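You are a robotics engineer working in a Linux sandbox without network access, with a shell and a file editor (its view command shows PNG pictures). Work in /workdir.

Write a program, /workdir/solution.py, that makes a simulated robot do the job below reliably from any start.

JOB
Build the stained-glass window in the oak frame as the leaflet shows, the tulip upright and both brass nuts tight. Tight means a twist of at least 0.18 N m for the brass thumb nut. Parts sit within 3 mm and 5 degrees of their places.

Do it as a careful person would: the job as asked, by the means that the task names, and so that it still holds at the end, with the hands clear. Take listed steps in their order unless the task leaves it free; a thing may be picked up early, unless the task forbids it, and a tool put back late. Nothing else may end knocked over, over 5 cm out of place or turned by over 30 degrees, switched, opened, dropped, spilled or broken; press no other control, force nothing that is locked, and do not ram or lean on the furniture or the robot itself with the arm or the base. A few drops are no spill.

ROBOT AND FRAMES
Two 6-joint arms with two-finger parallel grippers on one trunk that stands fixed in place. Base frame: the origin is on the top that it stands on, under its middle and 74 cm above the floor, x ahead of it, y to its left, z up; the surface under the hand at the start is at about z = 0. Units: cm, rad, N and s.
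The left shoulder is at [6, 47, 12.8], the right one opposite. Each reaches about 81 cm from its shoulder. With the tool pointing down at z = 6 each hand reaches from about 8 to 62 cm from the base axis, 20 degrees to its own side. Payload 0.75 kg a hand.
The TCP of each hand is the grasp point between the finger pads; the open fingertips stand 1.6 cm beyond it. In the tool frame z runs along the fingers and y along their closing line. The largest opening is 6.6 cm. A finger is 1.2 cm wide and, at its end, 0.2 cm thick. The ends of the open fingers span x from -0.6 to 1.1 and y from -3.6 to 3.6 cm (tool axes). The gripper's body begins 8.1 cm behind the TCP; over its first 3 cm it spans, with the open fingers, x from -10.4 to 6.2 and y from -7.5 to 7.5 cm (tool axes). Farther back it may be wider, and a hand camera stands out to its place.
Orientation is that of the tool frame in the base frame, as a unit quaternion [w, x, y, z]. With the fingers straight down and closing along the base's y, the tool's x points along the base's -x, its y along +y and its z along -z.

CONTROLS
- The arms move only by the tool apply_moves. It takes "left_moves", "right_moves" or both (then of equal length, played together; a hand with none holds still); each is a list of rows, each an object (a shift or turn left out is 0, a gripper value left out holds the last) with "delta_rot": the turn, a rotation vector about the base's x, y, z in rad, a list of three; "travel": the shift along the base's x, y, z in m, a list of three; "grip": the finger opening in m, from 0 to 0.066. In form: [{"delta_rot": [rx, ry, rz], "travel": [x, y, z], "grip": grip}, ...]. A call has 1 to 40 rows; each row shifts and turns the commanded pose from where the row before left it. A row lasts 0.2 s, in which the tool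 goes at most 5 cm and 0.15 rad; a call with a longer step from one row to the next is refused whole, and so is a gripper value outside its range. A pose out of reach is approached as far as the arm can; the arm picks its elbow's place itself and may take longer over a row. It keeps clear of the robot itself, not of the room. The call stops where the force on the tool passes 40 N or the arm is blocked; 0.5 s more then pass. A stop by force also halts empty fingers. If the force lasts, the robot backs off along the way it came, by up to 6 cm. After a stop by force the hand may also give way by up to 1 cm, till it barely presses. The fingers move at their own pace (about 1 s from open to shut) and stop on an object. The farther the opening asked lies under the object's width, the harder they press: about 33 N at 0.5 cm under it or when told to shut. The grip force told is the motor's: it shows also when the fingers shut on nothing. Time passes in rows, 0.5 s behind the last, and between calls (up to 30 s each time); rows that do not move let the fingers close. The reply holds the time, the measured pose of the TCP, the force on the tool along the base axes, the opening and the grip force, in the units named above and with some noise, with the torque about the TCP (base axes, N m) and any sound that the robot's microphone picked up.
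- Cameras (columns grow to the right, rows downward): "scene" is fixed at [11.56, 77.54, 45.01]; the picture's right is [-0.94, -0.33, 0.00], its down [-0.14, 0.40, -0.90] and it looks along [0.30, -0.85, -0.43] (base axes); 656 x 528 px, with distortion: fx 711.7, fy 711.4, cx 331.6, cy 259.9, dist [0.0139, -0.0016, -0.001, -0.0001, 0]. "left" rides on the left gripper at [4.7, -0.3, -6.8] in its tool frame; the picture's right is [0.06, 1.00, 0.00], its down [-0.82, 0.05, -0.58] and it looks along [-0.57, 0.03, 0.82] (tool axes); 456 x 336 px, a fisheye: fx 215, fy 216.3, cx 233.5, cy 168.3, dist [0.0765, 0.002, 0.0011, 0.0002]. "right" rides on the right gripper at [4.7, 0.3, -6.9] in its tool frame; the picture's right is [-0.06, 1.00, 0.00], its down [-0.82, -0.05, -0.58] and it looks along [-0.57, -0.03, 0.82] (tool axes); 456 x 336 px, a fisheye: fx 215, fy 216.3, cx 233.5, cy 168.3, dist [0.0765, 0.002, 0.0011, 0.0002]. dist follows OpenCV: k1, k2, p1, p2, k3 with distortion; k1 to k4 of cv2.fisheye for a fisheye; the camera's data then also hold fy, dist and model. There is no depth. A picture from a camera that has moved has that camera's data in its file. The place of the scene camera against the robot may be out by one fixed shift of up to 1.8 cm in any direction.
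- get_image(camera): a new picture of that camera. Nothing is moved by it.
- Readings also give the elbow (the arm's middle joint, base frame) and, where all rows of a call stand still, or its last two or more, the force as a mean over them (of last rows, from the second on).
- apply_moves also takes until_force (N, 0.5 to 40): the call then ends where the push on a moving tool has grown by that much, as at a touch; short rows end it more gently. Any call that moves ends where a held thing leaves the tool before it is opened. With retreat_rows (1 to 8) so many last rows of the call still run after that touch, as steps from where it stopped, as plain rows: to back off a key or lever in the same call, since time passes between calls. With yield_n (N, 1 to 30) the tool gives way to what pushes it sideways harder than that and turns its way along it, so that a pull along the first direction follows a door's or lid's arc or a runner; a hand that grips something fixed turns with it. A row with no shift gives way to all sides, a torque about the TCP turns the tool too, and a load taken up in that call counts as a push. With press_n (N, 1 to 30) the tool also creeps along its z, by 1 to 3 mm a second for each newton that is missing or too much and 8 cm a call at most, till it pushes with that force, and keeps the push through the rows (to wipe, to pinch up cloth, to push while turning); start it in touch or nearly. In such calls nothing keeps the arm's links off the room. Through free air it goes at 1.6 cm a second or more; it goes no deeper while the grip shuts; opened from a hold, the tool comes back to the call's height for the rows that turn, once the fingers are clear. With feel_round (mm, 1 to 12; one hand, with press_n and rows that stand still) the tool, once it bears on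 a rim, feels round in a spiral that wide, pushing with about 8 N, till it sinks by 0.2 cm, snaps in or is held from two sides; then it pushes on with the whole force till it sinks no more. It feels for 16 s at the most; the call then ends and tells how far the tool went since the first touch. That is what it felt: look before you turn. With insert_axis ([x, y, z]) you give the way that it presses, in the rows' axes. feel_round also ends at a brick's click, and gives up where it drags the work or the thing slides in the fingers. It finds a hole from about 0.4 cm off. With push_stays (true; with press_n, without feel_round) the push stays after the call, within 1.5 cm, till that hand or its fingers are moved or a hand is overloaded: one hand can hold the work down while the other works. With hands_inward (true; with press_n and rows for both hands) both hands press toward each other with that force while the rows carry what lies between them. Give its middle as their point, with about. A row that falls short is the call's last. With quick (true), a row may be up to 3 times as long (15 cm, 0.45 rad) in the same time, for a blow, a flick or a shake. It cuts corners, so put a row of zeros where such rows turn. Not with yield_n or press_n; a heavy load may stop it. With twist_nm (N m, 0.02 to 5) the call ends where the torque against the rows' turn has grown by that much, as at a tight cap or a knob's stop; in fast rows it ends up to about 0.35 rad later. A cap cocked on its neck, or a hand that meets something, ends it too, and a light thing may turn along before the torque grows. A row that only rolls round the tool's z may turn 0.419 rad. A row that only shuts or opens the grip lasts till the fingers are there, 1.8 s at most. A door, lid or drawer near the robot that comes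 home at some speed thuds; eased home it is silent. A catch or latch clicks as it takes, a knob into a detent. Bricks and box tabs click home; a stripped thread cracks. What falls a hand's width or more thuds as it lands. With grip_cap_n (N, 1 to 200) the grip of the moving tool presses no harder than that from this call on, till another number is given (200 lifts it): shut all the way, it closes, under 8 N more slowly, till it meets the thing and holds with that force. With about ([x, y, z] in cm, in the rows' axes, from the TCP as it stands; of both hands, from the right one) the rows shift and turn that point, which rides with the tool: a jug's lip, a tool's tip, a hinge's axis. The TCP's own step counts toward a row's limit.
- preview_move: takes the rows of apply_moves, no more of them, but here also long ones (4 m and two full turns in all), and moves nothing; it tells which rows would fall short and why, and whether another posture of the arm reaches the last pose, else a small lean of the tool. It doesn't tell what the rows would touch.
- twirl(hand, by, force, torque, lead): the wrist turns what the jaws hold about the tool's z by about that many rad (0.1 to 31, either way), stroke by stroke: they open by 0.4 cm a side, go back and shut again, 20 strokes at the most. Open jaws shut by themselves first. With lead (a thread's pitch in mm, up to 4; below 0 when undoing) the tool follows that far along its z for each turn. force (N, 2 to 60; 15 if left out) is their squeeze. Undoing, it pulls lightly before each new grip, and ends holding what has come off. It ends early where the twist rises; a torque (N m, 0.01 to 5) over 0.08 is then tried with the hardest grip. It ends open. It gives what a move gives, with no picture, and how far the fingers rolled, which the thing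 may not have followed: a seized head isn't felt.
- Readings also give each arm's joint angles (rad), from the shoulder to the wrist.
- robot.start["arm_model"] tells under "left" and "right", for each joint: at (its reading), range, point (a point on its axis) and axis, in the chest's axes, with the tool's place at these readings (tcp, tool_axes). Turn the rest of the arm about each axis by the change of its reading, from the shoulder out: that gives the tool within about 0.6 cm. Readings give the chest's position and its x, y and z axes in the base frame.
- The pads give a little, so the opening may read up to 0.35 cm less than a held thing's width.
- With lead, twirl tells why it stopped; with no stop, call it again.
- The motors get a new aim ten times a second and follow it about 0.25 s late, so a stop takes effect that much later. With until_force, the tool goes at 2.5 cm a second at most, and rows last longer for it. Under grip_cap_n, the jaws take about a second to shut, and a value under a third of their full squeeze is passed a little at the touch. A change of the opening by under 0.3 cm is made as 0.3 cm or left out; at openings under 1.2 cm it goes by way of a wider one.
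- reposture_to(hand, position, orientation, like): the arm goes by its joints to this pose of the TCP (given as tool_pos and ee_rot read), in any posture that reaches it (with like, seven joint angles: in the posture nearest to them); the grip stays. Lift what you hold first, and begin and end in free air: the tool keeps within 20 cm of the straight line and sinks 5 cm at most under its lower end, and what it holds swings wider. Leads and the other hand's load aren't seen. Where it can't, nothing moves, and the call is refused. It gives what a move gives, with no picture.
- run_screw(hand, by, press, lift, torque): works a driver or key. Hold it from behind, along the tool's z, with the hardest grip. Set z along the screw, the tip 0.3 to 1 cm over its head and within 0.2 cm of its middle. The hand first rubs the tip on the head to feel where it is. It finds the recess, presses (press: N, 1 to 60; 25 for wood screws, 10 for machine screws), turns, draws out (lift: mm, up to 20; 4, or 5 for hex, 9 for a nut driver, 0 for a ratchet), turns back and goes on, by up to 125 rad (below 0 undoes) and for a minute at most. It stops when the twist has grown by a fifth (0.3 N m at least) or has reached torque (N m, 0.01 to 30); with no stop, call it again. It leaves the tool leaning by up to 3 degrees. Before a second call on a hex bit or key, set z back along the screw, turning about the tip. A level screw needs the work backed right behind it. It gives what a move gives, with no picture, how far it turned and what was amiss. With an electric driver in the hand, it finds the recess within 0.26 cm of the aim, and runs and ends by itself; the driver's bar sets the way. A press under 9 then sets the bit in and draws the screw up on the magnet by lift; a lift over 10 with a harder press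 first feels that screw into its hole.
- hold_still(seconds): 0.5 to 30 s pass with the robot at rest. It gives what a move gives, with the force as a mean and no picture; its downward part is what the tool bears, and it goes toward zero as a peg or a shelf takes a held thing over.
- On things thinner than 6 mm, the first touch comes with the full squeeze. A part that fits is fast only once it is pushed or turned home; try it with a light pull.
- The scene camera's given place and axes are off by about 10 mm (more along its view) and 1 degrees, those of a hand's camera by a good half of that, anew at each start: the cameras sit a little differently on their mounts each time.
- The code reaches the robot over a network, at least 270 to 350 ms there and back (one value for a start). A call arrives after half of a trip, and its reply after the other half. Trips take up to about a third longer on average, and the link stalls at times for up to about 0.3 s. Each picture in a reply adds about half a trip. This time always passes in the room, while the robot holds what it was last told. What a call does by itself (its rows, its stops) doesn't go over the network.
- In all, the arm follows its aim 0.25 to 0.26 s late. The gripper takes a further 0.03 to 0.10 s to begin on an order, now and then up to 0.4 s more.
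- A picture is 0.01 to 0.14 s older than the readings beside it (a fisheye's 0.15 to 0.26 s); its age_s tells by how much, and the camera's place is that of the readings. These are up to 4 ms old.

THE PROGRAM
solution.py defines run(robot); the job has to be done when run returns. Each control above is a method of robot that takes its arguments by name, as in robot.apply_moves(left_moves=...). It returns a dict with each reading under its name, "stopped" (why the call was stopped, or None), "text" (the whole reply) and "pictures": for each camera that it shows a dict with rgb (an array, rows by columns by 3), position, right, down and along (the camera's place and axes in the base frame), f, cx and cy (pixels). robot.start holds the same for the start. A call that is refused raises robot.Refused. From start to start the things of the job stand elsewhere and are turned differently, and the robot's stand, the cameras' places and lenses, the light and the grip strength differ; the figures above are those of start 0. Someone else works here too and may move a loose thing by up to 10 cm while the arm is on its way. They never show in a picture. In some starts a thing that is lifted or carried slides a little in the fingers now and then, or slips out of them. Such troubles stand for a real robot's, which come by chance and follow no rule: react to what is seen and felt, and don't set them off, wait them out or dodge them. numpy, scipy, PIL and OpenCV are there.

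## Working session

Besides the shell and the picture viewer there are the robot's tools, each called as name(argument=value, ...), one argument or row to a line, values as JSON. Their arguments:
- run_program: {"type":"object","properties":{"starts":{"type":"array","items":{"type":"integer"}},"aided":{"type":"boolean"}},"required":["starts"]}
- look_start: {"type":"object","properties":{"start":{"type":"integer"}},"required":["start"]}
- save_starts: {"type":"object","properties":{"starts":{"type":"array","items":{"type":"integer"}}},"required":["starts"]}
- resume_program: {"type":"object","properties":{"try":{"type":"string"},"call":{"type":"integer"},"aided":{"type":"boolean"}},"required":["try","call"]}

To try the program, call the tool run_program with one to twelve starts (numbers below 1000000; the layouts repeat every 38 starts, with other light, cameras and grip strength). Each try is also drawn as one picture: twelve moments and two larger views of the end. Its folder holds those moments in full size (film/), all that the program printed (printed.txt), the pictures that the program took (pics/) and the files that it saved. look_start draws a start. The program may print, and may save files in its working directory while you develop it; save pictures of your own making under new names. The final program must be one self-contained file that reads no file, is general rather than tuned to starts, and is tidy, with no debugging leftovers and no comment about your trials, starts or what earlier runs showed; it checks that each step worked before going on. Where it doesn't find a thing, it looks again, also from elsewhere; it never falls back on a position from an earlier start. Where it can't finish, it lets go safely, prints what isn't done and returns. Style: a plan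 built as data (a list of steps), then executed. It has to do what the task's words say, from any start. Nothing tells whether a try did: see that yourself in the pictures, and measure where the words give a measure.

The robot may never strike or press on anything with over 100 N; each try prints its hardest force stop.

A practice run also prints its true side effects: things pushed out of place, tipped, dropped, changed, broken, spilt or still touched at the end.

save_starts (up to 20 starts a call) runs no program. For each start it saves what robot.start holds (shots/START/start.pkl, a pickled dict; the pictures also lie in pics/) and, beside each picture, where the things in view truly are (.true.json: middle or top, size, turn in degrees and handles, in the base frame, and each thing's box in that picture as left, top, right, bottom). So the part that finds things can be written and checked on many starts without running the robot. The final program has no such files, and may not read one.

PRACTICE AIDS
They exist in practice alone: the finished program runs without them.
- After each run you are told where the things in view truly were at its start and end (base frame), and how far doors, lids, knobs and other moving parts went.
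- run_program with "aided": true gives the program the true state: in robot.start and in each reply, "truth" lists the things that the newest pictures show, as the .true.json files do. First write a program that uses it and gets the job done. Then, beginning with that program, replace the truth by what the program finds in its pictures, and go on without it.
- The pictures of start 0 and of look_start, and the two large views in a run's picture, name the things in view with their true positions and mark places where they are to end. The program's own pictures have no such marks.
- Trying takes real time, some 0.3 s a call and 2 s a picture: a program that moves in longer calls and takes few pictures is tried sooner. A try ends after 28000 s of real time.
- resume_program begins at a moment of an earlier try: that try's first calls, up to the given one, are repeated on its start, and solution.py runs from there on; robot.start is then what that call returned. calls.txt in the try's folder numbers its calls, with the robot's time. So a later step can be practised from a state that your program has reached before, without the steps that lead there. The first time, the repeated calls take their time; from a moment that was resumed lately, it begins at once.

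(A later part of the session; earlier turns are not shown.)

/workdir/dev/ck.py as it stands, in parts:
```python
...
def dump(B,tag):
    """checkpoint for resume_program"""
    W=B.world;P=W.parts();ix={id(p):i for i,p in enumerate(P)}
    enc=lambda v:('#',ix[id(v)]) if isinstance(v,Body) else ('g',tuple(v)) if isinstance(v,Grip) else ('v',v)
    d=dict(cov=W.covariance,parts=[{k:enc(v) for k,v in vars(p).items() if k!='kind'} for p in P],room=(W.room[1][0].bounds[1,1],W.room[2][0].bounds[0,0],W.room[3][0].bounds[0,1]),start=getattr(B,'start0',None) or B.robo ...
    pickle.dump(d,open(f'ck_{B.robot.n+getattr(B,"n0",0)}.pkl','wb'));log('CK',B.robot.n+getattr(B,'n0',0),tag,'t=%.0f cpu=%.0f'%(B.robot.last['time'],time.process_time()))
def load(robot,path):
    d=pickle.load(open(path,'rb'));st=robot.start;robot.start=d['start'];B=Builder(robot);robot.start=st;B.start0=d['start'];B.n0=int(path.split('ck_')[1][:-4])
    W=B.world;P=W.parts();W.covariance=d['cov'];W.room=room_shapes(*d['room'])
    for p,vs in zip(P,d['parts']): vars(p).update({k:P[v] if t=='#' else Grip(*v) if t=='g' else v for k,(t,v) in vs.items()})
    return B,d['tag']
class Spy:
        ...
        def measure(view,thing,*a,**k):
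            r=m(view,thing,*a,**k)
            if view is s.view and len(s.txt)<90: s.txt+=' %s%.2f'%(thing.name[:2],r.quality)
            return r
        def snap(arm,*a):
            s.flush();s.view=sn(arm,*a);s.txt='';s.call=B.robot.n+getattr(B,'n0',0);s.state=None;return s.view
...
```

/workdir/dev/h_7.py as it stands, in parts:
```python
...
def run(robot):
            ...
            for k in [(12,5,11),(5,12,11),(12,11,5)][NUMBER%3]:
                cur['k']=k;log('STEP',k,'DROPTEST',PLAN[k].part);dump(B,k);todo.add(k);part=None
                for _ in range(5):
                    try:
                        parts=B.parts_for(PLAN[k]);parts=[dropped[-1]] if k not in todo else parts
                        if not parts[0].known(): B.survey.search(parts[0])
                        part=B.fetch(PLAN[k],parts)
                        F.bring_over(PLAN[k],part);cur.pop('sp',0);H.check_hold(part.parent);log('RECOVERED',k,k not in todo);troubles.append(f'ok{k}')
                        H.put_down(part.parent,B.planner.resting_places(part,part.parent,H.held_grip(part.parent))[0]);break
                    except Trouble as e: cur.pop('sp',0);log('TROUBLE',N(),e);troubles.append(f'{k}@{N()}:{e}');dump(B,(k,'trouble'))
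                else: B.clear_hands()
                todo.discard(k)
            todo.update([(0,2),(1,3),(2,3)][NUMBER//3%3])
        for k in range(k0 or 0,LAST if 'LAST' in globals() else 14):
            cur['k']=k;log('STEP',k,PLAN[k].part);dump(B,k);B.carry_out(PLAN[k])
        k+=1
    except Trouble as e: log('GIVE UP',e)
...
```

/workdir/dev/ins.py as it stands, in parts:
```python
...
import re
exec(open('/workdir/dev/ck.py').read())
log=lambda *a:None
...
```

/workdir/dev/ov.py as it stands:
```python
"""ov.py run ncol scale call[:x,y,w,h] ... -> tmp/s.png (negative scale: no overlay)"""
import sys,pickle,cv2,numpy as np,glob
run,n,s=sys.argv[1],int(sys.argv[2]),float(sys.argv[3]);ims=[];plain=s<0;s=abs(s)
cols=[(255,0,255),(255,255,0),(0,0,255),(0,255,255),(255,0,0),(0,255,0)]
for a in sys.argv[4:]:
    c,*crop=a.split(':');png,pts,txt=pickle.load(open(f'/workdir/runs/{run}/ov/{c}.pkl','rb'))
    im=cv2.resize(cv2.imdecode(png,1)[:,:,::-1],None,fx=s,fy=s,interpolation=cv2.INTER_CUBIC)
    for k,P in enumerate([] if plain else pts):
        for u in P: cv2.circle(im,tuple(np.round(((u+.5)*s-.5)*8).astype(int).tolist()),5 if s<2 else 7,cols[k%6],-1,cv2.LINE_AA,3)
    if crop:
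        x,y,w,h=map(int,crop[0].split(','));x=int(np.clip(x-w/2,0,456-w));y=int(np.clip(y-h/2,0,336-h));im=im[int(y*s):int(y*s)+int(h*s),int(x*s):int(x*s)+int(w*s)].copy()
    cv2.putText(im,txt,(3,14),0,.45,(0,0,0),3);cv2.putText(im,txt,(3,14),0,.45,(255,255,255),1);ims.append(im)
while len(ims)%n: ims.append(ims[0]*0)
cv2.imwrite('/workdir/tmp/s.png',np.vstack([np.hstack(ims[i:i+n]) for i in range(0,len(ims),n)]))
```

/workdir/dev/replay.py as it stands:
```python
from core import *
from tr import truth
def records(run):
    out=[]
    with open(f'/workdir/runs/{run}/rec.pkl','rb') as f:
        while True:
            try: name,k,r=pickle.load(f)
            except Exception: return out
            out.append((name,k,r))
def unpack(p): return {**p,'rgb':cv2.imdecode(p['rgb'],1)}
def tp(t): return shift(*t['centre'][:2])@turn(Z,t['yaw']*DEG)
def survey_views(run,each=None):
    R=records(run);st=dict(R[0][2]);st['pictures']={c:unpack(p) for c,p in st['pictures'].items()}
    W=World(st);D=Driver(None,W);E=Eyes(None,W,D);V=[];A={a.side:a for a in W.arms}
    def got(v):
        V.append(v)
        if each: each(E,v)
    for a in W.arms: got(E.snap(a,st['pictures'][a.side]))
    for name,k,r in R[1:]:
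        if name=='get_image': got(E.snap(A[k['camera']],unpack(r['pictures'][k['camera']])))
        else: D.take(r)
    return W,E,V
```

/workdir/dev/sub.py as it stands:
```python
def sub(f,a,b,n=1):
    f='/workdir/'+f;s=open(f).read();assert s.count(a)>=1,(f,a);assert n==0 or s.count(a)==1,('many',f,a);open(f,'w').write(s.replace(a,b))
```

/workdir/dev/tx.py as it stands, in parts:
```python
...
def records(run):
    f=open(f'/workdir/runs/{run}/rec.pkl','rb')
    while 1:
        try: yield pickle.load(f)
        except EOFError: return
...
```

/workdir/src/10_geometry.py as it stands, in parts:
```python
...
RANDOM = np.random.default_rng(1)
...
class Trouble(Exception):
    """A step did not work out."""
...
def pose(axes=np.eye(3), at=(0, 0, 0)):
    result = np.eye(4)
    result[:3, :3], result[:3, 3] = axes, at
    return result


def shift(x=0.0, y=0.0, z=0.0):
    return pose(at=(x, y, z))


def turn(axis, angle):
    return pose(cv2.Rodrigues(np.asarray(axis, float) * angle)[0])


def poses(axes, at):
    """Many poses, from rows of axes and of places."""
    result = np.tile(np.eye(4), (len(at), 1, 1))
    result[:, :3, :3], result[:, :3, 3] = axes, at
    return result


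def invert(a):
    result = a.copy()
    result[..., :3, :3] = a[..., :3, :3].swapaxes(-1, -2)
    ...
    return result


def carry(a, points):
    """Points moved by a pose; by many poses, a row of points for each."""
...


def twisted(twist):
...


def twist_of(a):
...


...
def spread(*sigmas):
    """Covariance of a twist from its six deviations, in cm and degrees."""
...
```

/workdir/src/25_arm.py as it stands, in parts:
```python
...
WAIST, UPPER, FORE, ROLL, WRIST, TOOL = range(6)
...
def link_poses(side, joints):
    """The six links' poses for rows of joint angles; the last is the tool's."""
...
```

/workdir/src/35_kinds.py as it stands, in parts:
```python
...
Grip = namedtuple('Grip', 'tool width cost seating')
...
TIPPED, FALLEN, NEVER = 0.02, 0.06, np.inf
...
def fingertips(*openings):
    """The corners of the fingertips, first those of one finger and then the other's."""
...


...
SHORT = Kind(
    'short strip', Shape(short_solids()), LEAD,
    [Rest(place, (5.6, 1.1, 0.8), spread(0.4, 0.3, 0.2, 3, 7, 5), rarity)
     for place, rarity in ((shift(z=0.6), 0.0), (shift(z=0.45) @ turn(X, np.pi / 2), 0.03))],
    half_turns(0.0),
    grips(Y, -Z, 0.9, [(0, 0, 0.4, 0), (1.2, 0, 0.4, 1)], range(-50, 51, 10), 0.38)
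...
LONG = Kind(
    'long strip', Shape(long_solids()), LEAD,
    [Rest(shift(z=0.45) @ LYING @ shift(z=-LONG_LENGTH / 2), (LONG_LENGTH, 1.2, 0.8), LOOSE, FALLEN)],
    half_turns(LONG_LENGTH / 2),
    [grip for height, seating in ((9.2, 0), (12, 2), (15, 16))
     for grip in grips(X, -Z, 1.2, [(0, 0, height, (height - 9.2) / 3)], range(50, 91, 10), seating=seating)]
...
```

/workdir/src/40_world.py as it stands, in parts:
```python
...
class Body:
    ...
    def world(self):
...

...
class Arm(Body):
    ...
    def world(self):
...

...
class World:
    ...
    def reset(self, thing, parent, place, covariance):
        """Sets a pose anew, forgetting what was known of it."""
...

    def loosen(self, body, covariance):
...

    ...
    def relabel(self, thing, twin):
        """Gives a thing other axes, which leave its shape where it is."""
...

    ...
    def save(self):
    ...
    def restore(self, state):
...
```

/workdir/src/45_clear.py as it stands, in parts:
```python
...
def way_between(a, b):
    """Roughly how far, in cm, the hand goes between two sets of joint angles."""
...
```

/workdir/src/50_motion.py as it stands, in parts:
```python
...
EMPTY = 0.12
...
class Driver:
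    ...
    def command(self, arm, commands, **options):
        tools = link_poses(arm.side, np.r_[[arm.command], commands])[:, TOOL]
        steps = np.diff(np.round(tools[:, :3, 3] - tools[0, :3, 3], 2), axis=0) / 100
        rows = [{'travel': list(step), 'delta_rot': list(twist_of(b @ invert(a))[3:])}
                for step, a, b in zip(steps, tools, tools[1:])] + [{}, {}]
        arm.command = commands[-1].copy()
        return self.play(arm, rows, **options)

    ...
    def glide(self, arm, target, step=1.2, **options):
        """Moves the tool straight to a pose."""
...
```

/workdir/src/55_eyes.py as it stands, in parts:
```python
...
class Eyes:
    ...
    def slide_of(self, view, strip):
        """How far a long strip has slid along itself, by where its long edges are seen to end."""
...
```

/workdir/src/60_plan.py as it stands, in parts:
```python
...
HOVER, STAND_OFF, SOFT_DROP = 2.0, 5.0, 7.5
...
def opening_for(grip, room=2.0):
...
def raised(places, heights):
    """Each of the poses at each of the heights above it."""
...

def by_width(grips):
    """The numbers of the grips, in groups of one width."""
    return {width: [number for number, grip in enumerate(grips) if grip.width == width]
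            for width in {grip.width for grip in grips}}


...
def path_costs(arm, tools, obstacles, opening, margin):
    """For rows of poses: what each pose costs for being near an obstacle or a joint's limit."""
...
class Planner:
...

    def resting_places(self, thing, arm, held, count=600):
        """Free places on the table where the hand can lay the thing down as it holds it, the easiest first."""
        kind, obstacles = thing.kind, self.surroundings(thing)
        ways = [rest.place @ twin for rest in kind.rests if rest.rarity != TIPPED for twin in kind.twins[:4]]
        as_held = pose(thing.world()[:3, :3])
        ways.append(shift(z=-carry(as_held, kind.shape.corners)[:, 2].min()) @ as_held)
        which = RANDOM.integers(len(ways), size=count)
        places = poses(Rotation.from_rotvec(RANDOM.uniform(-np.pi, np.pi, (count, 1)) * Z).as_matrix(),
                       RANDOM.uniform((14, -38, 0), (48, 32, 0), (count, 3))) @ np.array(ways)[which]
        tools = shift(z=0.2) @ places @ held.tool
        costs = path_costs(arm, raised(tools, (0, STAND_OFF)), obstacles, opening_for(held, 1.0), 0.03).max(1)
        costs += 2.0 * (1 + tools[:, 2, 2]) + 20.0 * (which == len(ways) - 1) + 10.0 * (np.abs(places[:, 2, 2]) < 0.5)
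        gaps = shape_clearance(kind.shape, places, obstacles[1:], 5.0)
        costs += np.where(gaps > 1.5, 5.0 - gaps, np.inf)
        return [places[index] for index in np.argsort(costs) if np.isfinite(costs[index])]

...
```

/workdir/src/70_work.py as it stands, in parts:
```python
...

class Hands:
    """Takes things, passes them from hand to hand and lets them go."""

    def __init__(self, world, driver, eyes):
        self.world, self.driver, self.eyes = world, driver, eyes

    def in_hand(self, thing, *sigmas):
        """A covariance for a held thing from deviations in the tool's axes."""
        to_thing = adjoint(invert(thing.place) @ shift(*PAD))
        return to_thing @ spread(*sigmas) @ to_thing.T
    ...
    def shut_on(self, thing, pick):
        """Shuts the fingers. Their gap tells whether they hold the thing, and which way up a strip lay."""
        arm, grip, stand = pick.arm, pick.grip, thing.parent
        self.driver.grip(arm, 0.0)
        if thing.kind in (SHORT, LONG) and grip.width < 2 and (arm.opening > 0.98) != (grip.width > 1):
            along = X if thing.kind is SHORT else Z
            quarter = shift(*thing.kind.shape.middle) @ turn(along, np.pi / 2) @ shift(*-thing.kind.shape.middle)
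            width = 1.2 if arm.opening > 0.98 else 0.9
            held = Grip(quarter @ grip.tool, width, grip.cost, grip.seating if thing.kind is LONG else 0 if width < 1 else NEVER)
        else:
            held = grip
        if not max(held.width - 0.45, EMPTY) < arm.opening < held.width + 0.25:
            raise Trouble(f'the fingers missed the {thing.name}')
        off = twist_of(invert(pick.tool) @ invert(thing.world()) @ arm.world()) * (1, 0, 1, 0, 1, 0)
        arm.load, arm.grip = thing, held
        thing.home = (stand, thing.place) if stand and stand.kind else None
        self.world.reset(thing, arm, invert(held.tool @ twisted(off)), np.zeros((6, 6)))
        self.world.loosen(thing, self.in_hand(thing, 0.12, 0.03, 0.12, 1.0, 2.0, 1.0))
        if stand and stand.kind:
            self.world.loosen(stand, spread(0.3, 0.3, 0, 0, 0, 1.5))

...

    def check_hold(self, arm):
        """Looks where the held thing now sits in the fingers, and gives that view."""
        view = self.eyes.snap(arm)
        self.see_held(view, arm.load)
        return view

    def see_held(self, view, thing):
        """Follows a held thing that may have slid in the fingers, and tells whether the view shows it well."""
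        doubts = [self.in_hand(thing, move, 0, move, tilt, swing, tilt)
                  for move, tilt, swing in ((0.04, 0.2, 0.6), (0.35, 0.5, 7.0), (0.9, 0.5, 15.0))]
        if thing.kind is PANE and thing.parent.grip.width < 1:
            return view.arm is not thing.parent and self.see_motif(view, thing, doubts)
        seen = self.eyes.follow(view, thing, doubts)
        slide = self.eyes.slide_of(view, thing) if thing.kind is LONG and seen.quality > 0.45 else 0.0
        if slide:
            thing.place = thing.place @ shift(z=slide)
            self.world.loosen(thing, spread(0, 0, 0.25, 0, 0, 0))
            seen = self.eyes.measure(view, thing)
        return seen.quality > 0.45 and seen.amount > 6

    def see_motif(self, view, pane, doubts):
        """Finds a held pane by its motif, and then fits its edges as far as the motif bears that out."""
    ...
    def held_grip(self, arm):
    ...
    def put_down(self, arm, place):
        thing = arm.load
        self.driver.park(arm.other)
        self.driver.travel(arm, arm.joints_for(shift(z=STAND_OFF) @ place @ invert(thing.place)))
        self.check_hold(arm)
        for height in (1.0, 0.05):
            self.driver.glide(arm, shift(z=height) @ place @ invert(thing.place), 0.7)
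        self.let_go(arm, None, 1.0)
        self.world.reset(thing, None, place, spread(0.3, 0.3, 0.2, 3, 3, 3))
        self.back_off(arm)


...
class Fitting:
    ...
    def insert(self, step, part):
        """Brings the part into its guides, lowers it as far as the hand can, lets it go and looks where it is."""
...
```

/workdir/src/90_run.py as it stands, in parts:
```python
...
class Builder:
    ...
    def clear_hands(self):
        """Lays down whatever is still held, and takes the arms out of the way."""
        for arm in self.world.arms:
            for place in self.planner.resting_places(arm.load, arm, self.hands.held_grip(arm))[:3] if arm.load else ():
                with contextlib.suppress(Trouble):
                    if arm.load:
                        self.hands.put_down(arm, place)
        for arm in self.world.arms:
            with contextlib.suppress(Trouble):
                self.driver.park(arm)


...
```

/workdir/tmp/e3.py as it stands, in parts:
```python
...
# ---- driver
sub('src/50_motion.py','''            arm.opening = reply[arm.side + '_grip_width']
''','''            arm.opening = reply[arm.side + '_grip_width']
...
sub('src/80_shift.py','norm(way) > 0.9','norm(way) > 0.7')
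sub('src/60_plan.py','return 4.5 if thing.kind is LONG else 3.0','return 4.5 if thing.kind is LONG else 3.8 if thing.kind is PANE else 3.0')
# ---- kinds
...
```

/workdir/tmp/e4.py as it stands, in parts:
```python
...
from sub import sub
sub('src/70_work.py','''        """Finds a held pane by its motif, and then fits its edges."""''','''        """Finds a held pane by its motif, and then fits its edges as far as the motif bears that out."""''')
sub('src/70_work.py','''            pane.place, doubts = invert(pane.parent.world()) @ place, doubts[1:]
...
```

View /workdir/tmp/s.png

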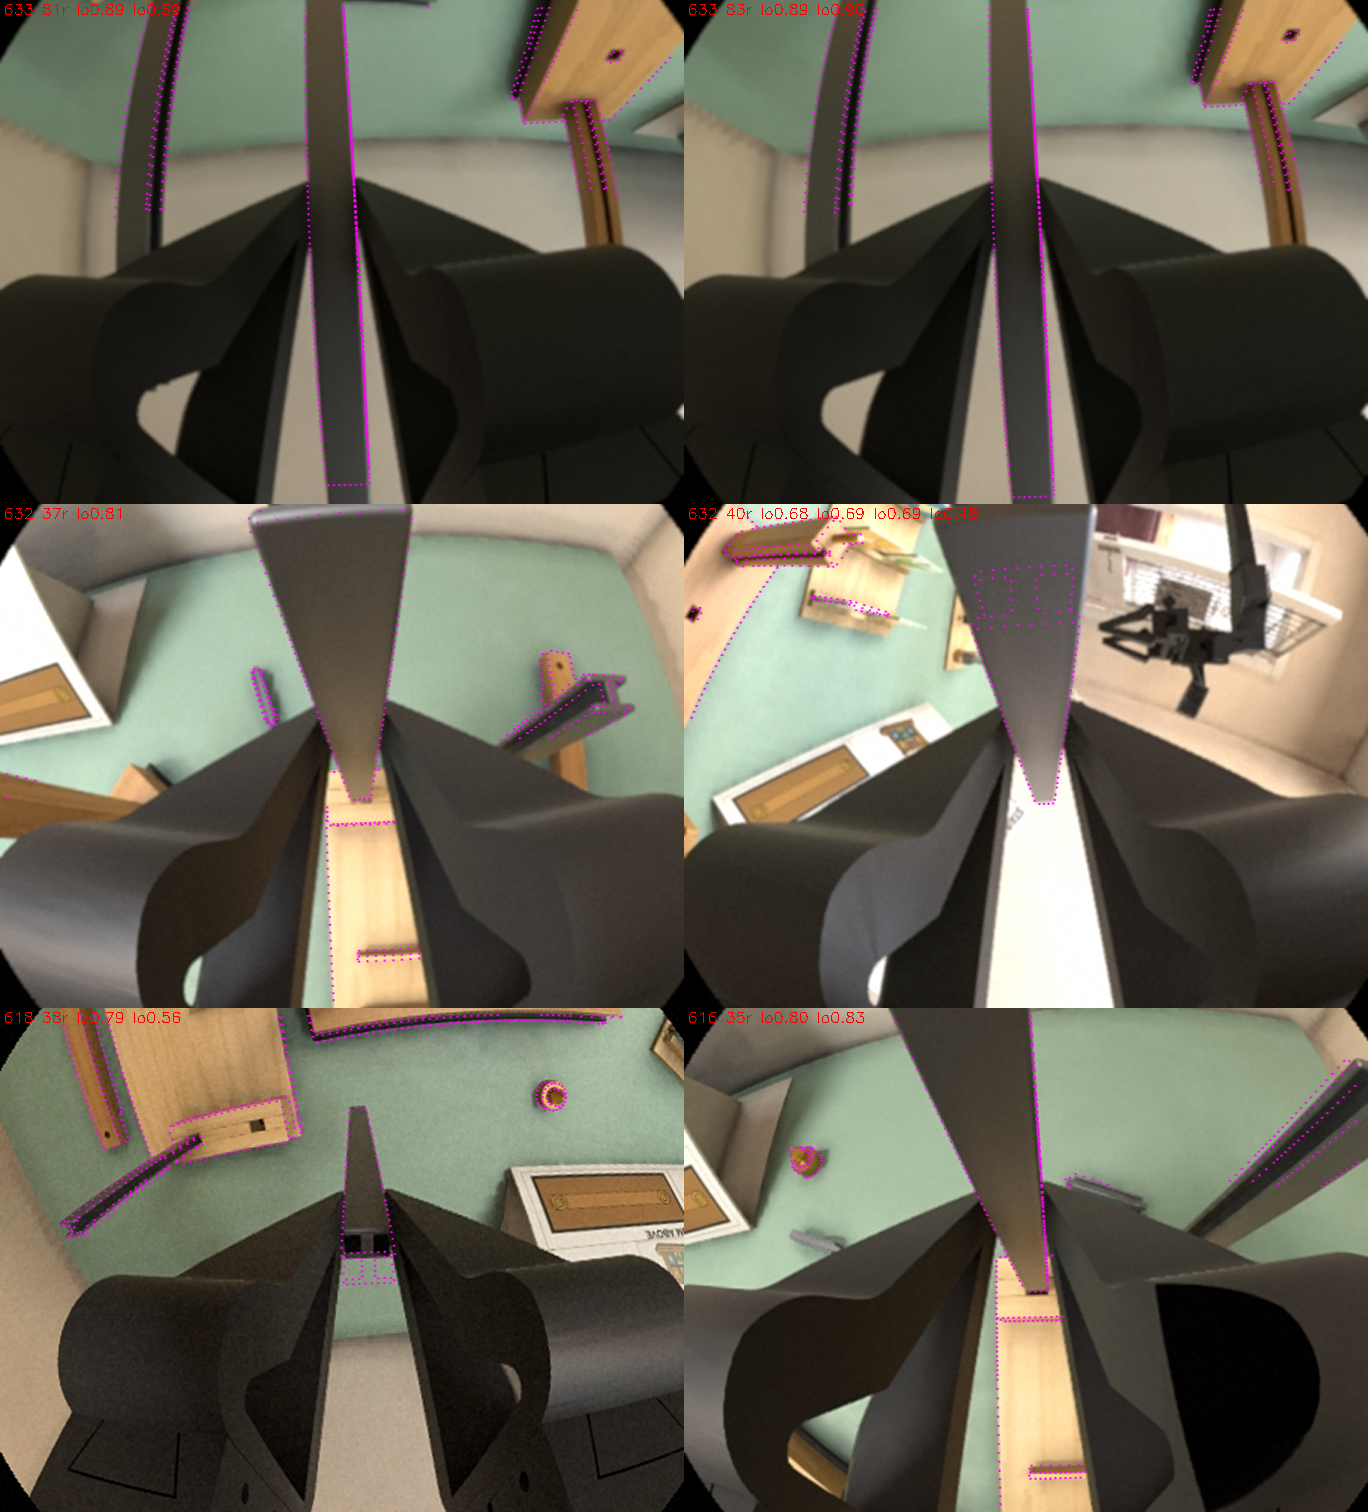

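```bash
cd /workdir && for n in 568 559 546; do echo == $n; grep -vE "^  pic|^   try|^CK|held-err|  see |^NUMBER|^survey|^  File|^    [a-zA-Z~].*\(|~~|^Trace|^Index|^END|^$|PUTDOWN|SOUND| over " runs/023_start$n/log.txt | cut -c1-135 | head -42; done
```

```text
== 568
STEP 5 DROPTEST short strip
  reach 27 short strip [ 28.29 -37.7    1.4 ] right w 1.2 open 3.2 cost 11.53 askew [0. 0. 0.] misses 0
  shut 36 0.79 lean 23 [-0.12 -0.    0.03  0.    0.2  -0.  ]
  hold 38 0.79 [-0.21 -0.   -0.29  0.17  5.   -0.19]
DROP 39 short strip [ 30.97 -32.62  15.75]
TROUBLE 41 the short strip has slipped out of the fingers
 SEARCH 41 short strip [ 30.98 -32.55  15.76]
    TRUTH 44 short lead strip [ 30.1 -33.7   1.3] -17.0 90
 found 46 [ 30.46 -33.47   1.26] [ 0.04  1.   -0.01]
  reach 46 short strip [ 30.46 -33.47   1.26] right w 1.2 open 3.2 cost 12.66 askew [0. 0. 0.] misses 0
  shut 55 1.09 lean 31 [ 0.05 -0.09 -0.   -0.   -0.    0.17]
  hold 57 1.09 [-0.13  0.   -0.04  0.21  0.01 -0.19]
 HANDOVER 57
  hold 60 1.09 [-0.13  0.   -0.05  0.36  0.04  0.06]
  reach 60 short strip [18.02  4.66 35.32] left w 0.9 open 2.9 cost 10.38 askew [0. 0. 0.] misses 0
  shut 69 0.84 lean 118 [0.02 0.   0.01 0.   0.12 0.  ]
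  hold 72 0.79 [-0.06  0.01  0.01  0.25 -1.48 -0.05]
  hold 75 0.79 [ -0.28   0.01   0.14  87.44  -0.46 155.95]
RECOVERED 5 True
  hold 77 0.79 [ -0.29   0.01   0.12  87.86  -0.33 155.53]
STEP 12 DROPTEST brass nut
  reach 82 brass nut [ 35.44 -48.92   1.51] right w 2.56 open 4.6 cost 0.49 askew [0. 0. 0.] misses 0
  shut 90 2.44 lean 11 [ 0.01 -0.   -0.12 -0.   -0.14  0.  ]
  hold 92 2.44 [-0.08  0.    0.17  0.26  0.38  0.02]
DROP 93 brass nut [ 44.26 -29.76  26.5 ]
TROUBLE 95 the brass nut has slipped out of the fingers
 SEARCH 95 brass nut [ 44.25 -29.76  26.49]
 found 101 [ 42.69 -30.02   1.85] [-0.88 -0.01 -0.47]
  reach 101 brass nut [ 42.69 -30.02   1.85] right w 2.56 open 4.6 cost 3.94 askew [0. 0. 0.] misses 0
  shut 109 2.32 lean 55 [-0.1  -0.06 -0.07 -0.16  0.28 -0.  ]
  hold 111 2.32 [-0.09 -0.   -0.09 -0.   -0.33  0.  ]
  hold 114 2.32 [  0.42   2.2    1.34  98.26  -0.23 -35.44]
RECOVERED 12 True
  hold 117 2.32 [  0.42   2.2    1.34  98.26  -0.23 -35.44]
== 559
STEP 5 DROPTEST short strip
  reach 27 short strip [13.97  1.99  0.68] left w 0.9 open 2.9 cost 12.17 askew [0. 0. 0.] misses 0
  shut 36 0.78 lean 34 [ 0.   -0.    0.07 -0.    0.36  0.  ]
  hold 38 0.78 [ 0.07  0.   -0.23 -0.14 -1.05 -0.34]
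 HANDOVER 38
DROP 39 short strip [15.3   3.21 24.93]
TROUBLE 41 the short strip has slipped out of the fingers
 SEARCH 41 short strip [15.33  3.17 25.19]
    TRUTH 44 short lead strip [9.  5.2 0.6] 101.0 180
 found 46 [8.87 5.18 0.54] [ 0.04  1.   -0.04]
  reach 46 short strip [8.87 5.18 0.54] left w 6.0 open 6.6 cost 15.19 askew [0. 0. 0.] misses 0
TROUBLE 53 the short strip is not seen where it was
 SEARCH 53 short strip [8.9  5.17 0.52]
 found 57 [8.93 5.28 0.55] [-0.02  1.   -0.05]
  reach 57 short strip [8.93 5.28 0.55] left w 6.0 open 6.6 cost 17.42 askew [0. 0. 0.] misses 1
  shut 64 5.86 lean 46 [-0.    0.06 -0.    0.12 -0.    0.  ]
  hold 66 5.86 [ 0.1   0.02  0.07  0.49  1.14 -0.42]
 HANDOVER 66
  hold 69 5.86 [ 0.07  0.03  0.08  0.54  1.75 -0.35]
  reach 69 short strip [34.72  1.95 38.31] right w 0.9 open 2.9 cost 8.97 askew [0. 0. 0.] misses 1
  shut 77 1.08 lean 61 [-0.11  0.08 -0.    0.   -0.   -0.18]
  hold 80 1.08 [-0.12  0.    0.01  0.4  -0.59 -0.04]
 HANDOVER 80
    TRUTH 83 crank [29.2 52.5  3. ] 0.0 0
  hold 83 1.08 [-0.13  0.    0.05  0.38 -0.89 -0.04]
  reach 83 short strip [37.72  4.44 39.2 ] left w 1.2 open 3.2 cost 14.97 askew [0. 0. 0.] misses 1
    TRUTH 87 window leaflet [60.9 26.  13.3] -90.0 0
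  shut 92 1.11 lean 78 [-0.07 -0.05  0.    0.    0.    0.12]
  hold 95 1.11 [-0.05 -0.   -0.16 -0.16  0.73  0.9 ]
 HANDOVER 95
  hold 98 1.11 [-0.04 -0.   -0.19 -0.12  0.9   0.8 ]
  reach 98 short strip [33.13  1.33 23.07] right w 0.9 open 2.9 cost 8.97 askew [0. 0. 0.] misses 1
  shut 106 0.78 lean 63 [-0.01  0.   -0.03  0.   -0.36  0.  ]
  hold 109 0.78 [ 0.03 -0.02  0.04 -0.14 -1.27 -0.08]
  hold 112 0.78 [ 0.04 -0.02  0.04 -0.26 -1.69  0.12]
RECOVERED 5 True
  hold 115 0.78 [ 0.03 -0.01  0.06 -0.2  -1.53  0.1 ]
STEP 12 DROPTEST brass nut
  reach 119 brass nut [53.76 -4.42  1.52] right w 2.56 open 4.6 cost 0.88 askew [0. 0. 0.] misses 0
    TRUTH 124 short lead strip [46.1 -8.9  0.6] 134.0 180
  shut 128 2.43 lean 21 [ 0.    0.07 -0.09  0.3  -0.    0.  ]
  hold 130 2.43 [ 0.08  0.    0.13 -0.26  0.26  0.09]
== 546
STEP 12 DROPTEST brass nut
  reach 26 brass nut [ 37.39 -21.71   1.44] right w 2.56 open 4.6 cost 0.9 askew [0. 0. 0.] misses 0
  shut 34 2.3 lean 30 [-0.06 -0.    0.04 -0.   -0.09  0.  ]
  hold 36 2.3 [ 0.25 -0.01 -0.12 -0.01  3.44 -0.13]
DROP 37 brass nut [ 20.65 -20.04  20.23]
TROUBLE 39 the brass nut has slipped out of the fingers
 SEARCH 39 brass nut [ 20.55 -20.13  20.19]
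    TRUTH 42 brass thumb nut [ 29.2 -34.5   1.5] 41.0 0
 found 45 [ 28.8  -34.58   1.56] [-0.03  0.03  1.  ]
  reach 45 brass nut [ 28.8  -34.58   1.56] right w 2.56 open 4.6 cost 0.91 askew [0. 0. 0.] misses 0
  shut 53 2.3 lean 29 [-0.    0.    0.   -0.17 -0.17 -0.  ]
  hold 55 2.3 [ 0.25 -0.02 -0.13 -0.44  0.77  0.36]
  hold 57 2.3 [   0.31   -0.01   -0.18  -88.7    -0.67 -155.43]
RECOVERED 12 True
  hold 60 2.3 [   0.33   -0.01   -0.21  -88.94   -0.53 -155.14]
STEP 5 DROPTEST short strip
  reach 64 short strip [ 42.47 -57.19   0.55] right w 0.9 open 2.2 cost 5.99 askew [-12.   0.   0.] misses 0
    TRUTH 69 brass thumb nut [ 36.7 -15.5   1.5] -55.0 0
  shut 73 0.78 lean 33 [ 0.25  0.   -0.08 -0.   -0.27 -0.  ]
  hold 75 0.78 [ 0.19  0.01 -0.06  0.56  1.4  -0.68]
DROP 76 short strip [ 40.62 -56.45  26.07]
TROUBLE 78 the short strip has slipped out of the fingers
 SEARCH 78 short strip [ 40.7  -56.42  26.31]
    TRUTH 81 short lead strip [ 49.  -59.    0.5] -73.0 90
 found 83 [ 48.5  -59.4    0.45] [0.02 1.   0.02]
  reach 83 short strip [ 48.5  -59.4    0.45] right w 1.2 open 3.2 cost 13.43 askew [0. 0. 0.] misses 0
  shut 92 1.09 lean 1 [-0.12  0.08  0.   -0.    0.   -0.22]
  hold 94 1.09 [-0.16  0.02 -0.09  0.18  0.25  0.04]
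 HANDOVER 94
  hold 97 1.09 [-0.14  0.01 -0.06  0.26 -0.92  0.31]
  reach 97 short strip [28.21 -7.14 30.38] left w 1.2 open 3.2 cost 13.3 askew [0. 0. 0.] misses 0
  shut 105 1.09 lean 114 [-0.02 -0.14  0.    0.    0.   -0.06]
  hold 108 1.09 [ 0.11 -0.01  0.   -0.25 -0.   -0.25]
 HANDOVER 108
  hold 111 1.09 [ 0.11 -0.02 -0.08 -0.19 -0.01 -0.23]
  reach 111 short strip [27.2  -6.04 40.08] right w 0.9 open 2.9 cost 7.3 askew [0. 0. 0.] misses 0
  shut 119 0.86 lean 124 [-0.04  0.   -0.02  0.    0.4   0.  ]
  hold 122 0.78 [-0.1  -0.02 -0.03 -0.19 -0.05 -1.16]
  hold 126 0.78 [   1.81   -0.03    2.19 -137.01    1.    114.98]
RECOVERED 5 True
  hold 128 0.78 [   1.82   -0.02    2.2   136.86   -0.66 -115.34]
STEP 11 DROPTEST top rail
```

```bash
cd /workdir/dev && python3 - <<'EOF'
from ins import *
R=records('023_start562')
for i in list(range(66,73))+list(range(80,86))+list(range(125,131)):
    n,k,r=R[i]
    print(i,n,[x.get('grip') for x in k.get('right_moves',[]) if 'grip' in x],r.get('right_grip_width'),r.get('right_tool_pos'),r.get('right_ft_force'))
EOF
python3 ov.py 023_start562 3 1.2 66 68 79 81 124 126; ls ../runs/023_start562/ov | sort -n | tr '\n' ' '
```

```text
66 get_image [] None None None
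67 apply_moves [] 6.55 [37.93, -40.16, 4.0] [-3.2, -0.1, 1.5]
68 get_image [] None None None
69 apply_moves [] 6.55 [38.0, -38.4, 1.8] [2.0, -0.6, 2.5]
70 apply_moves [0.0] 4.97 [38.0, -38.33, 1.78] [-1.1, 0.8, 4.5]
71 apply_moves [0.066] 6.55 [37.96, -38.35, 1.75] [-0.2, 0.4, 1.2]
72 apply_moves [] 6.55 [37.82, -39.22, 6.47] [0.0, 1.0, -4.8]
80 apply_moves [] 6.55 [38.3, -37.29, 4.62] [0.8, 0.9, 3.1]
81 get_image [] None None None
82 apply_moves [] 6.55 [38.28, -37.21, 1.77] [0.5, 0.3, 3.3]
83 apply_moves [0.0] 5.43 [38.25, -37.17, 1.72] [3.3, 1.0, 7.0]
84 apply_moves [0.066] 6.6 [38.15, -37.21, 1.64] [1.8, 0.8, 4.2]
85 apply_moves [] 6.6 [38.1, -37.25, 6.54] [0.4, 0.3, -4.0]
125 apply_moves [] 3.2 [35.45, 0.52, 28.24] [-6.4, -6.1, -3.5]
126 get_image [] None None None
127 apply_moves [] 3.2 [35.04, 2.72, 27.08] [-4.9, -5.3, -2.1]
128 apply_moves [0.0] 0.0 [34.95, 2.84, 27.04] [-5.2, -6.4, -2.0]
129 apply_moves [0.032] 3.2 [34.96, 2.85, 27.06] [-3.9, -3.6, -0.8]
130 apply_moves [] 3.2 [35.87, -1.38, 29.48] [7.0, 6.4, 2.4]
27.pkl 31.pkl 33.pkl 38.pkl 44.pkl 46.pkl 50.pkl 52.pkl 56.pkl 61.pkl 63.pkl 66.pkl 68.pkl 74.pkl 76.pkl 79.pkl 81.pkl 87.pkl 89.pkl 93.pkl 95.pkl 101.pkl 104.pkl 108.pkl 110.pkl 115.pkl 120.pkl 124.pkl 126.pkl 134.pkl 143.pkl 145.pkl 149.pkl 155.pkl 157.pkl 162.pkl 164.pkl 169.pkl 171.pkl 174.pkl 
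```

```bash
cd /workdir && cat > tmp/e5.py <<'EOF'
import sys;sys.path.insert(0,'/workdir/dev')
from sub import sub
W='src/70_work.py'
sub(W,'''        """Shuts the fingers. Their gap tells whether they hold the thing, and which way up a strip lay."""
        arm, grip, stand = pick.arm, pick.grip, thing.parent
        self.driver.grip(arm, 0.0)
        if thing.kind in (SHORT, LONG) and grip.width < 2 and (arm.opening > 0.98) != (grip.width > 1):
            along = X if thing.kind is SHORT else Z
            quarter = shift(*thing.kind.shape.middle) @ turn(along, np.pi / 2) @ shift(*-thing.kind.shape.middle)
            width = 1.2 if arm.opening > 0.98 else 0.9
            held = Grip(quarter @ grip.tool, width, grip.cost, grip.seating if thing.kind is LONG else 0 if width < 1 else NEVER)
        else:
            held = grip
        if not max(held.width - 0.45, EMPTY) < arm.opening < held.width + 0.25:
            raise Trouble(f'the fingers missed the {thing.name}')
        off = twist_of(invert(pick.tool) @ invert(thing.world()) @ arm.world()) * (1, 0, 1, 0, 1, 0)
        arm.load, arm.grip = thing, held
        thing.home = (stand, thing.place) if stand and stand.kind else None
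        self.world.reset(thing, arm, invert(held.tool @ twisted(off)), np.zeros((6, 6)))
''','''        """Shuts the fingers; their gap tells whether they hold the thing."""
        arm, grip, stand = pick.arm, pick.grip, thing.parent
        self.driver.grip(arm, 0.0)
        least, most = STRIP_WIDTHS if across_strip(thing, grip) else (grip.width, grip.width)
        if not max(least - max(0.45, least / 5), EMPTY) < arm.opening < most + 0.25:
            raise Trouble(f'the fingers missed the {thing.name}')
        off = twist_of(invert(pick.tool) @ invert(thing.world()) @ arm.world()) * (1, 0, 1, 0, 1, 0)
        arm.load, arm.grip = thing, grip
        thing.home = (stand, thing.place) if stand and stand.kind else None
        self.world.reset(thing, arm, invert(grip.tool @ twisted(off)), np.zeros((6, 6)))
''')
sub(W,'''class Hands:
    """Takes things''','''STRIP_WIDTHS = 0.9, 1.2


def across_strip(thing, grip):
    return thing.kind in (SHORT, LONG) and grip.width in STRIP_WIDTHS


class Hands:
    """Takes things''')
sub(W,'''        """Looks where the held thing now sits in the fingers, and gives that view."""
        view = self.eyes.snap(arm)
''','''        """Looks where the held thing now sits in the fingers, and gives that view."""
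        self.feel_strip(arm)
        view = self.eyes.snap(arm)
''')
sub(W,'''    def check_hold(self, arm):''','''    def feel_strip(self, arm):
        """A strip is wider than it is thick, so the fingers' gap tells which way round it is held."""
        thing, grip, width = arm.load, arm.grip, STRIP_WIDTHS[int(arm.opening > 0.95)]
        if across_strip(thing, grip) and width != grip.width:
            middle = thing.kind.shape.middle
            quarter = shift(*middle) @ turn(X if thing.kind is SHORT else Z, np.pi / 2) @ shift(*-middle)
            seating = grip.seating if thing.kind is LONG else 0 if width < 1 else NEVER
            arm.grip = Grip(quarter @ grip.tool, width, grip.cost, seating)
            self.world.relabel(thing, invert(quarter))

    def check_hold(self, arm):''')
sub(W,'''        slide = self.eyes.slide_of(view, thing) if thing.kind is LONG and seen.quality > 0.45 else 0.0
        if slide:
            thing.place = thing.place @ shift(z=slide)
            self.world.loosen(thing, spread(0, 0, 0.25, 0, 0, 0))
            seen = self.eyes.measure(view, thing)
        return''','''        slide = self.eyes.slide_of(view, thing) if thing.kind is LONG and seen.quality > 0.45 else 0.0
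        if slide:
            before, thing.place = self.world.save(), thing.place @ shift(z=slide)
            self.world.loosen(thing, spread(0, 0, 0.25, 0, 0, 0))
            slid = self.eyes.measure(view, thing)
            if slid.quality < seen.quality - 0.01 or (slid.quality - 0.4) * slid.amount < (seen.quality - 0.4) * seen.amount + 0.5:
                self.world.restore(before)
        return''')
sub(W,'''        for height in (1.0, 0.05):
            self.driver.glide(arm, shift(z=height) @ place @ invert(thing.place), 0.7)
''','''        for height in np.array([0.8, -0.15]) + tip_lift(place @ invert(thing.place)):
            self.driver.glide(arm, shift(z=height) @ place @ invert(thing.place), 0.7)
''')
P='src/60_plan.py'
sub(P,'''def by_width(grips):''','''def tip_lift(tools):
    """How far to raise poses of the tool for a held thing and the fingertips to clear the table."""
    return 0.2 + np.maximum(-carry(tools, fingertips(3.0))[..., 2].min(-1), 0)


def by_width(grips):''')
sub(P,'''    def resting_places(self, thing, arm, held, count=600):
        """Free places on the table where the hand can lay the thing down as it holds it, the easiest first."""
''','''    def resting_places(self, thing, arm, held, anyhow=False, count=600):
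        """Free places on the table where the hand can lay the thing down, the easiest first; or let it go there anyhow."""
''')
sub(P,'''        as_held = pose(thing.world()[:3, :3])
        ways.append(shift(z=-carry(as_held, kind.shape.corners)[:, 2].min()) @ as_held)
        which = RANDOM.integers(len(ways), size=count)
''','''        hanging = turn(Y, np.pi) @ invert(held.tool)
        ways.append(shift(z=-carry(hanging, kind.shape.corners)[:, 2].min()) @ hanging)
        which = RANDOM.integers(len(ways) - 1 + anyhow, size=count)
''')
sub(P,'''        tools = shift(z=0.2) @ places @ held.tool
        costs = path_costs(arm, raised(tools, (0, STAND_OFF)), obstacles, opening_for(held, 1.0), 0.03).max(1)
''','''        lifts = tip_lift(places @ held.tool)
        tools = poses(np.eye(3), lifts[:, None] * Z) @ places @ held.tool
        costs = path_costs(arm, raised(tools, (0, STAND_OFF)), obstacles, opening_for(held, 1.0), 0.03).max(1) + 8.0 * lifts
''')
sub('src/90_run.py','''            for place in self.planner.resting_places(arm.load, arm, self.hands.held_grip(arm))[:3] if arm.load else ():''',
'''            for place in self.planner.resting_places(arm.load, arm, self.hands.held_grip(arm), True)[:3] if arm.load else ():''')
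sub('src/50_motion.py','''        tools = link_poses(arm.side, np.r_[[arm.command], commands])[:, TOOL]
''','''        lead_in = np.linspace(arm.command, commands[0], int(way_between(arm.command, commands[0]) / 1.5) + 1, endpoint=False)
        tools = link_poses(arm.side, np.r_[lead_in, commands])[:, TOOL]
''')
sub('dev/ck.py',"""('g',tuple(v)) if isinstance(v,Grip) else""","""('g',tuple(v)) if isinstance(v,Grip) else ('h',(ix[id(v[0])],v[1])) if isinstance(v,tuple) and v and isinstance(v[0],Body) else""")
sub('dev/ck.py',"""Grip(*v) if t=='g' else v""","""Grip(*v) if t=='g' else (P[v[0]],v[1]) if t=='h' else v""")
sub('dev/h_7.py',"H.held_grip(part.parent))[0]","H.held_grip(part.parent),True)[0]")
EOF
python3 tmp/e5.py; grep -vE "^  pic|^   try|^CK|held-err|  see |^NUMBER|^survey|^  File|~~|^Trace|^Index|^END|^$|PUTDOWN|SOUND" runs/024_start645/log.txt | cut -c1-135 | sed -n 1,400p | grep -vE "hold|reach|shut" | head -100
```

```text
STEP 0 long strip
 DRAG 27 [12.64  0.26] [-10.9    0.     5.95] [14.87 -2.13]
 SEARCH 42 oak frame [14.61 -2.07 10.95]
    TRUTH 46 oak frame [14.6 -2.2 11. ] -71.0 0
 found 48 [14.39 -1.85 10.95] [0. 0. 1.]
 dragged 48 [14.39 -1.85] [-0.34  0.94]
 DRAG 48 [14.39 -1.85] [10.3  -0.6   5.95] [16.15 -1.8 ]
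 SEARCH 63 oak frame [16.04 -1.68 10.96]
    TRUTH 67 oak frame [16.1 -2.2 11. ] -79.0 0
 found 69 [15.93 -1.82 10.96] [0. 0. 1.]
 dragged 69 [15.93 -1.82] [-0.21  0.98]
   SLIDE -0.5
 HANDOVER 82
   SLIDE 0.25
 over 97 release 0.0 lean 50 frame-err [-0.22  0.37]
    at 102 -0.1 [0.12 0.11] z [3.22 3.21] F [ 1.07 -2.21  1.19]
   aim 0 [0. 0.]
    at 105 0.03 [-0.02 -0.02] z [3.01 3.01] F [ 0.53 -0.57  1.18]
    at 106 -0.01 [-0.01 -0.01] z [1.94 1.94] F [ 0.89 -0.97  1.52]
    at 107 -0.02 [-0.02 -0.02] z [1.41 1.41] F [ 1.24 -0.85  0.92]
    at 110 0.07 [0.04 0.03] z [0.24 0.24] F [ 1.56 -1.99  1.36]
    TRUTH 113 long lead strip [16.8 -5.3 10. ] 101.0 180
 located 114 [ 0.01  0.01  0.   -0.01  0.01  0.06]
STEP 1 long strip
 HANDOVER 126
 over 142 release 0.0 lean 51 frame-err [-0.09  0.42]
   SLIDE 0.5
    at 147 0.1 [-0.12 -0.12] z [3.02 3.02] F [ 0.   -0.36  1.07]
   aim 0 [0. 0.]
    at 150 -0.05 [0.12 0.12] z [2.93 2.93] F [ 0.33 -0.53  1.2 ]
    at 151 -0.01 [0.03 0.03] z [2.86 2.86] F [ 0.3  -1.17  1.46]
    at 152 -0.0 [0.04 0.04] z [1.97 1.97] F [ 0.72 -0.9   1.43]
    at 153 -0.01 [-0. -0.] z [1.38 1.38] F [ 0.75 -1.02  1.17]
    at 156 0.04 [0.02 0.02] z [0.4  0.41] F [-0.6   0.13  1.6 ]
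    TRUTH 159 long lead strip [15.5  1.  10. ] 101.0 180
 located 160 [-0.    0.02 -0.   -0.01  0.01 -0.11]
STEP 2 blue pane
 HANDOVER 172
 over 190 release 7.0 lean 20 frame-err [-0.07  0.36]
    at 195 -0.01 [0.26 0.27] z [16.58 16.56] F [3.4  6.75 3.46]
   aim 0 [0. 0.]
    at 198 -0.04 [0. 0.] z [16.23 16.24] F [3.28 6.76 3.42]
    at 199 0.2 [ 0.03 -0.  ] z [15.87 15.97] F [ 1.66  4.31 11.63]
    at 200 -0.04 [0.07 0.08] z [16.55 16.57] F [-2.89 -5.21 -4.78]
   aim 2 [ 0.06 -0.03]
    at 201 0.1 [-0.02 -0.02] z [16.48 16.47] F [3.29 7.09 3.52]
    at 202 0.12 [-0.   -0.01] z [15.87 15.95] F [1.9  4.01 8.42]
    at 203 0.01 [0.02 0.05] z [16.64 16.65] F [-2.71 -5.78 -4.61]
   aim 4 [0.   0.12]
    at 204 -0.04 [-0.04 -0.06] z [16.31 16.29] F [3.32 7.54 3.46]
    at 205 0.07 [0.14 0.12] z [16.28 16.27] F [2.57 6.23 3.28]
    at 206 0.09 [0.12 0.12] z [15.84 15.93] F [1.74 4.61 8.99]
    at 207 -0.01 [0.11 0.09] z [16.51 16.5 ] F [-2.15 -5.49 -5.04]
   aim 6 [-0.03 -0.12]
    at 208 -0.03 [-0.16 -0.15] z [16.35 16.37] F [2.68 6.4  3.27]
    at 209 0.07 [-0.1  -0.11] z [15.85 15.92] F [2.41 4.05 8.74]
    at 210 -0.06 [-0.07 -0.09] z [16.58 16.58] F [-2.15 -5.72 -4.82]
    at 214 0.03 [0.09 0.11] z [16.63 16.62] F [3.38 6.81 3.56]
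   aim 8 [0.06 0.  ]
    at 217 0.18 [-0.01 -0.01] z [16.29 16.32] F [2.96 6.74 3.42]
    at 218 0.07 [0.07 0.08] z [16.33 16.33] F [3.37 6.28 3.26]
    at 219 0.11 [0.01 0.  ] z [16.23 16.2 ] F [3.16 7.3  3.25]
    at 220 0.14 [0.02 0.04] z [15.22 15.26] F [2.53 7.02 3.01]
    at 221 0.13 [-0.   -0.01] z [14.62 14.64] F [0.32 0.93 3.01]
    at 224 0.07 [0.08 0.11] z [12.4  12.38] F [1.57 4.11 2.45]
    at 225 0.12 [0.03 0.04] z [10.74 10.77] F [1.95 4.69 1.89]
    at 226 0.15 [0.05 0.07] z [9.06 9.1 ] F [-0.5   0.26  1.76]
    at 227 0.1 [0.07 0.06] z [7.15 7.18] F [0.28 1.6  3.12]
    TRUTH 230 blue pane [17.4 -8.5  7.2] 101.0 0
 located 236 [ 0.01 -0.01  0.    0.22 -0.18  0.09]
STEP 3 leaf pane
 HANDOVER 248
 over 269 release 2.5 lean 20 frame-err [0.   0.39]
    at 274 0.1 [0.09 0.08] z [16.3 16.3] F [3.14 9.49 4.09]
   aim 0 [0. 0.]
    at 277 0.0 [0.05 0.08] z [16.33 16.34] F [2.9  9.04 3.78]
    at 278 -0.09 [0.03 0.01] z [16.21 16.22] F [3.33 9.19 3.79]
    at 279 0.04 [0.01 0.03] z [16.39 16.4 ] F [2.79 8.23 3.3 ]
    at 280 0.15 [-0.02  0.02] z [15.98 16.08] F [2.18 6.88 9.22]
    at 281 -0.03 [-0.11 -0.09] z [16.61 16.61] F [-2.16 -7.53 -5.36]
   aim 2 [-0.06 -0.06]
    at 282 -0.0 [0.04 0.06] z [16.26 16.26] F [2.94 8.66 3.69]
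    at 283 -0.12 [-0.14 -0.16] z [16.18 16.15] F [3.18 9.42 3.63]
    at 284 0.08 [-0.06 -0.06] z [16.08 16.11] F [2.78 9.36 3.82]
    at 285 -0.04 [-0.1  -0.11] z [16.34 16.34] F [2.9  9.3  3.62]
    at 286 -0.07 [-0.03 -0.02] z [15.98 16.06] F [2.29 7.57 7.83]
    at 287 -0.17 [-0.06 -0.04] z [16.6  16.59] F [-2.07 -5.81 -4.7 ]
   aim 4 [-0.06  0.12]
    at 288 -0.01 [0.14 0.17] z [16.29 16.29] F [3.07 9.73 3.9 ]
    at 289 -0.03 [0.17 0.18] z [15.98 16.05] F [1.62 6.62 6.38]
    at 290 -0.12 [0.13 0.13] z [16.84 16.84] F [-2.42 -7.27 -5.37]
   aim 6 [ 0.09 -0.09]
    at 291 0.13 [-0.23 -0.25] z [16.32 16.29] F [3.43 9.44 3.98]
    at 292 0.17 [-0.04 -0.05] z [16.18 16.2 ] F [3.23 9.73 3.81]
    at 293 0.02 [0.   0.01] z [16.16 16.14] F [3.01 9.25 3.39]
    at 294 0.19 [-0.12 -0.1 ] z [16.29 16.3 ] F [2.86 9.46 4.22]
    at 295 0.06 [-0.03 -0.02] z [15.27 15.27] F [2.46 9.36 3.36]
    at 296 0.14 [0.01 0.02] z [14.79 14.8 ] F [-0.02 -0.9   1.02]
    at 299 0.17 [-0.05  0.  ] z [12.88 12.86] F [2.69 8.78 2.66]
    at 300 0.12 [0.01 0.02] z [11.25 11.27] F [2.33 8.46 2.34]
```

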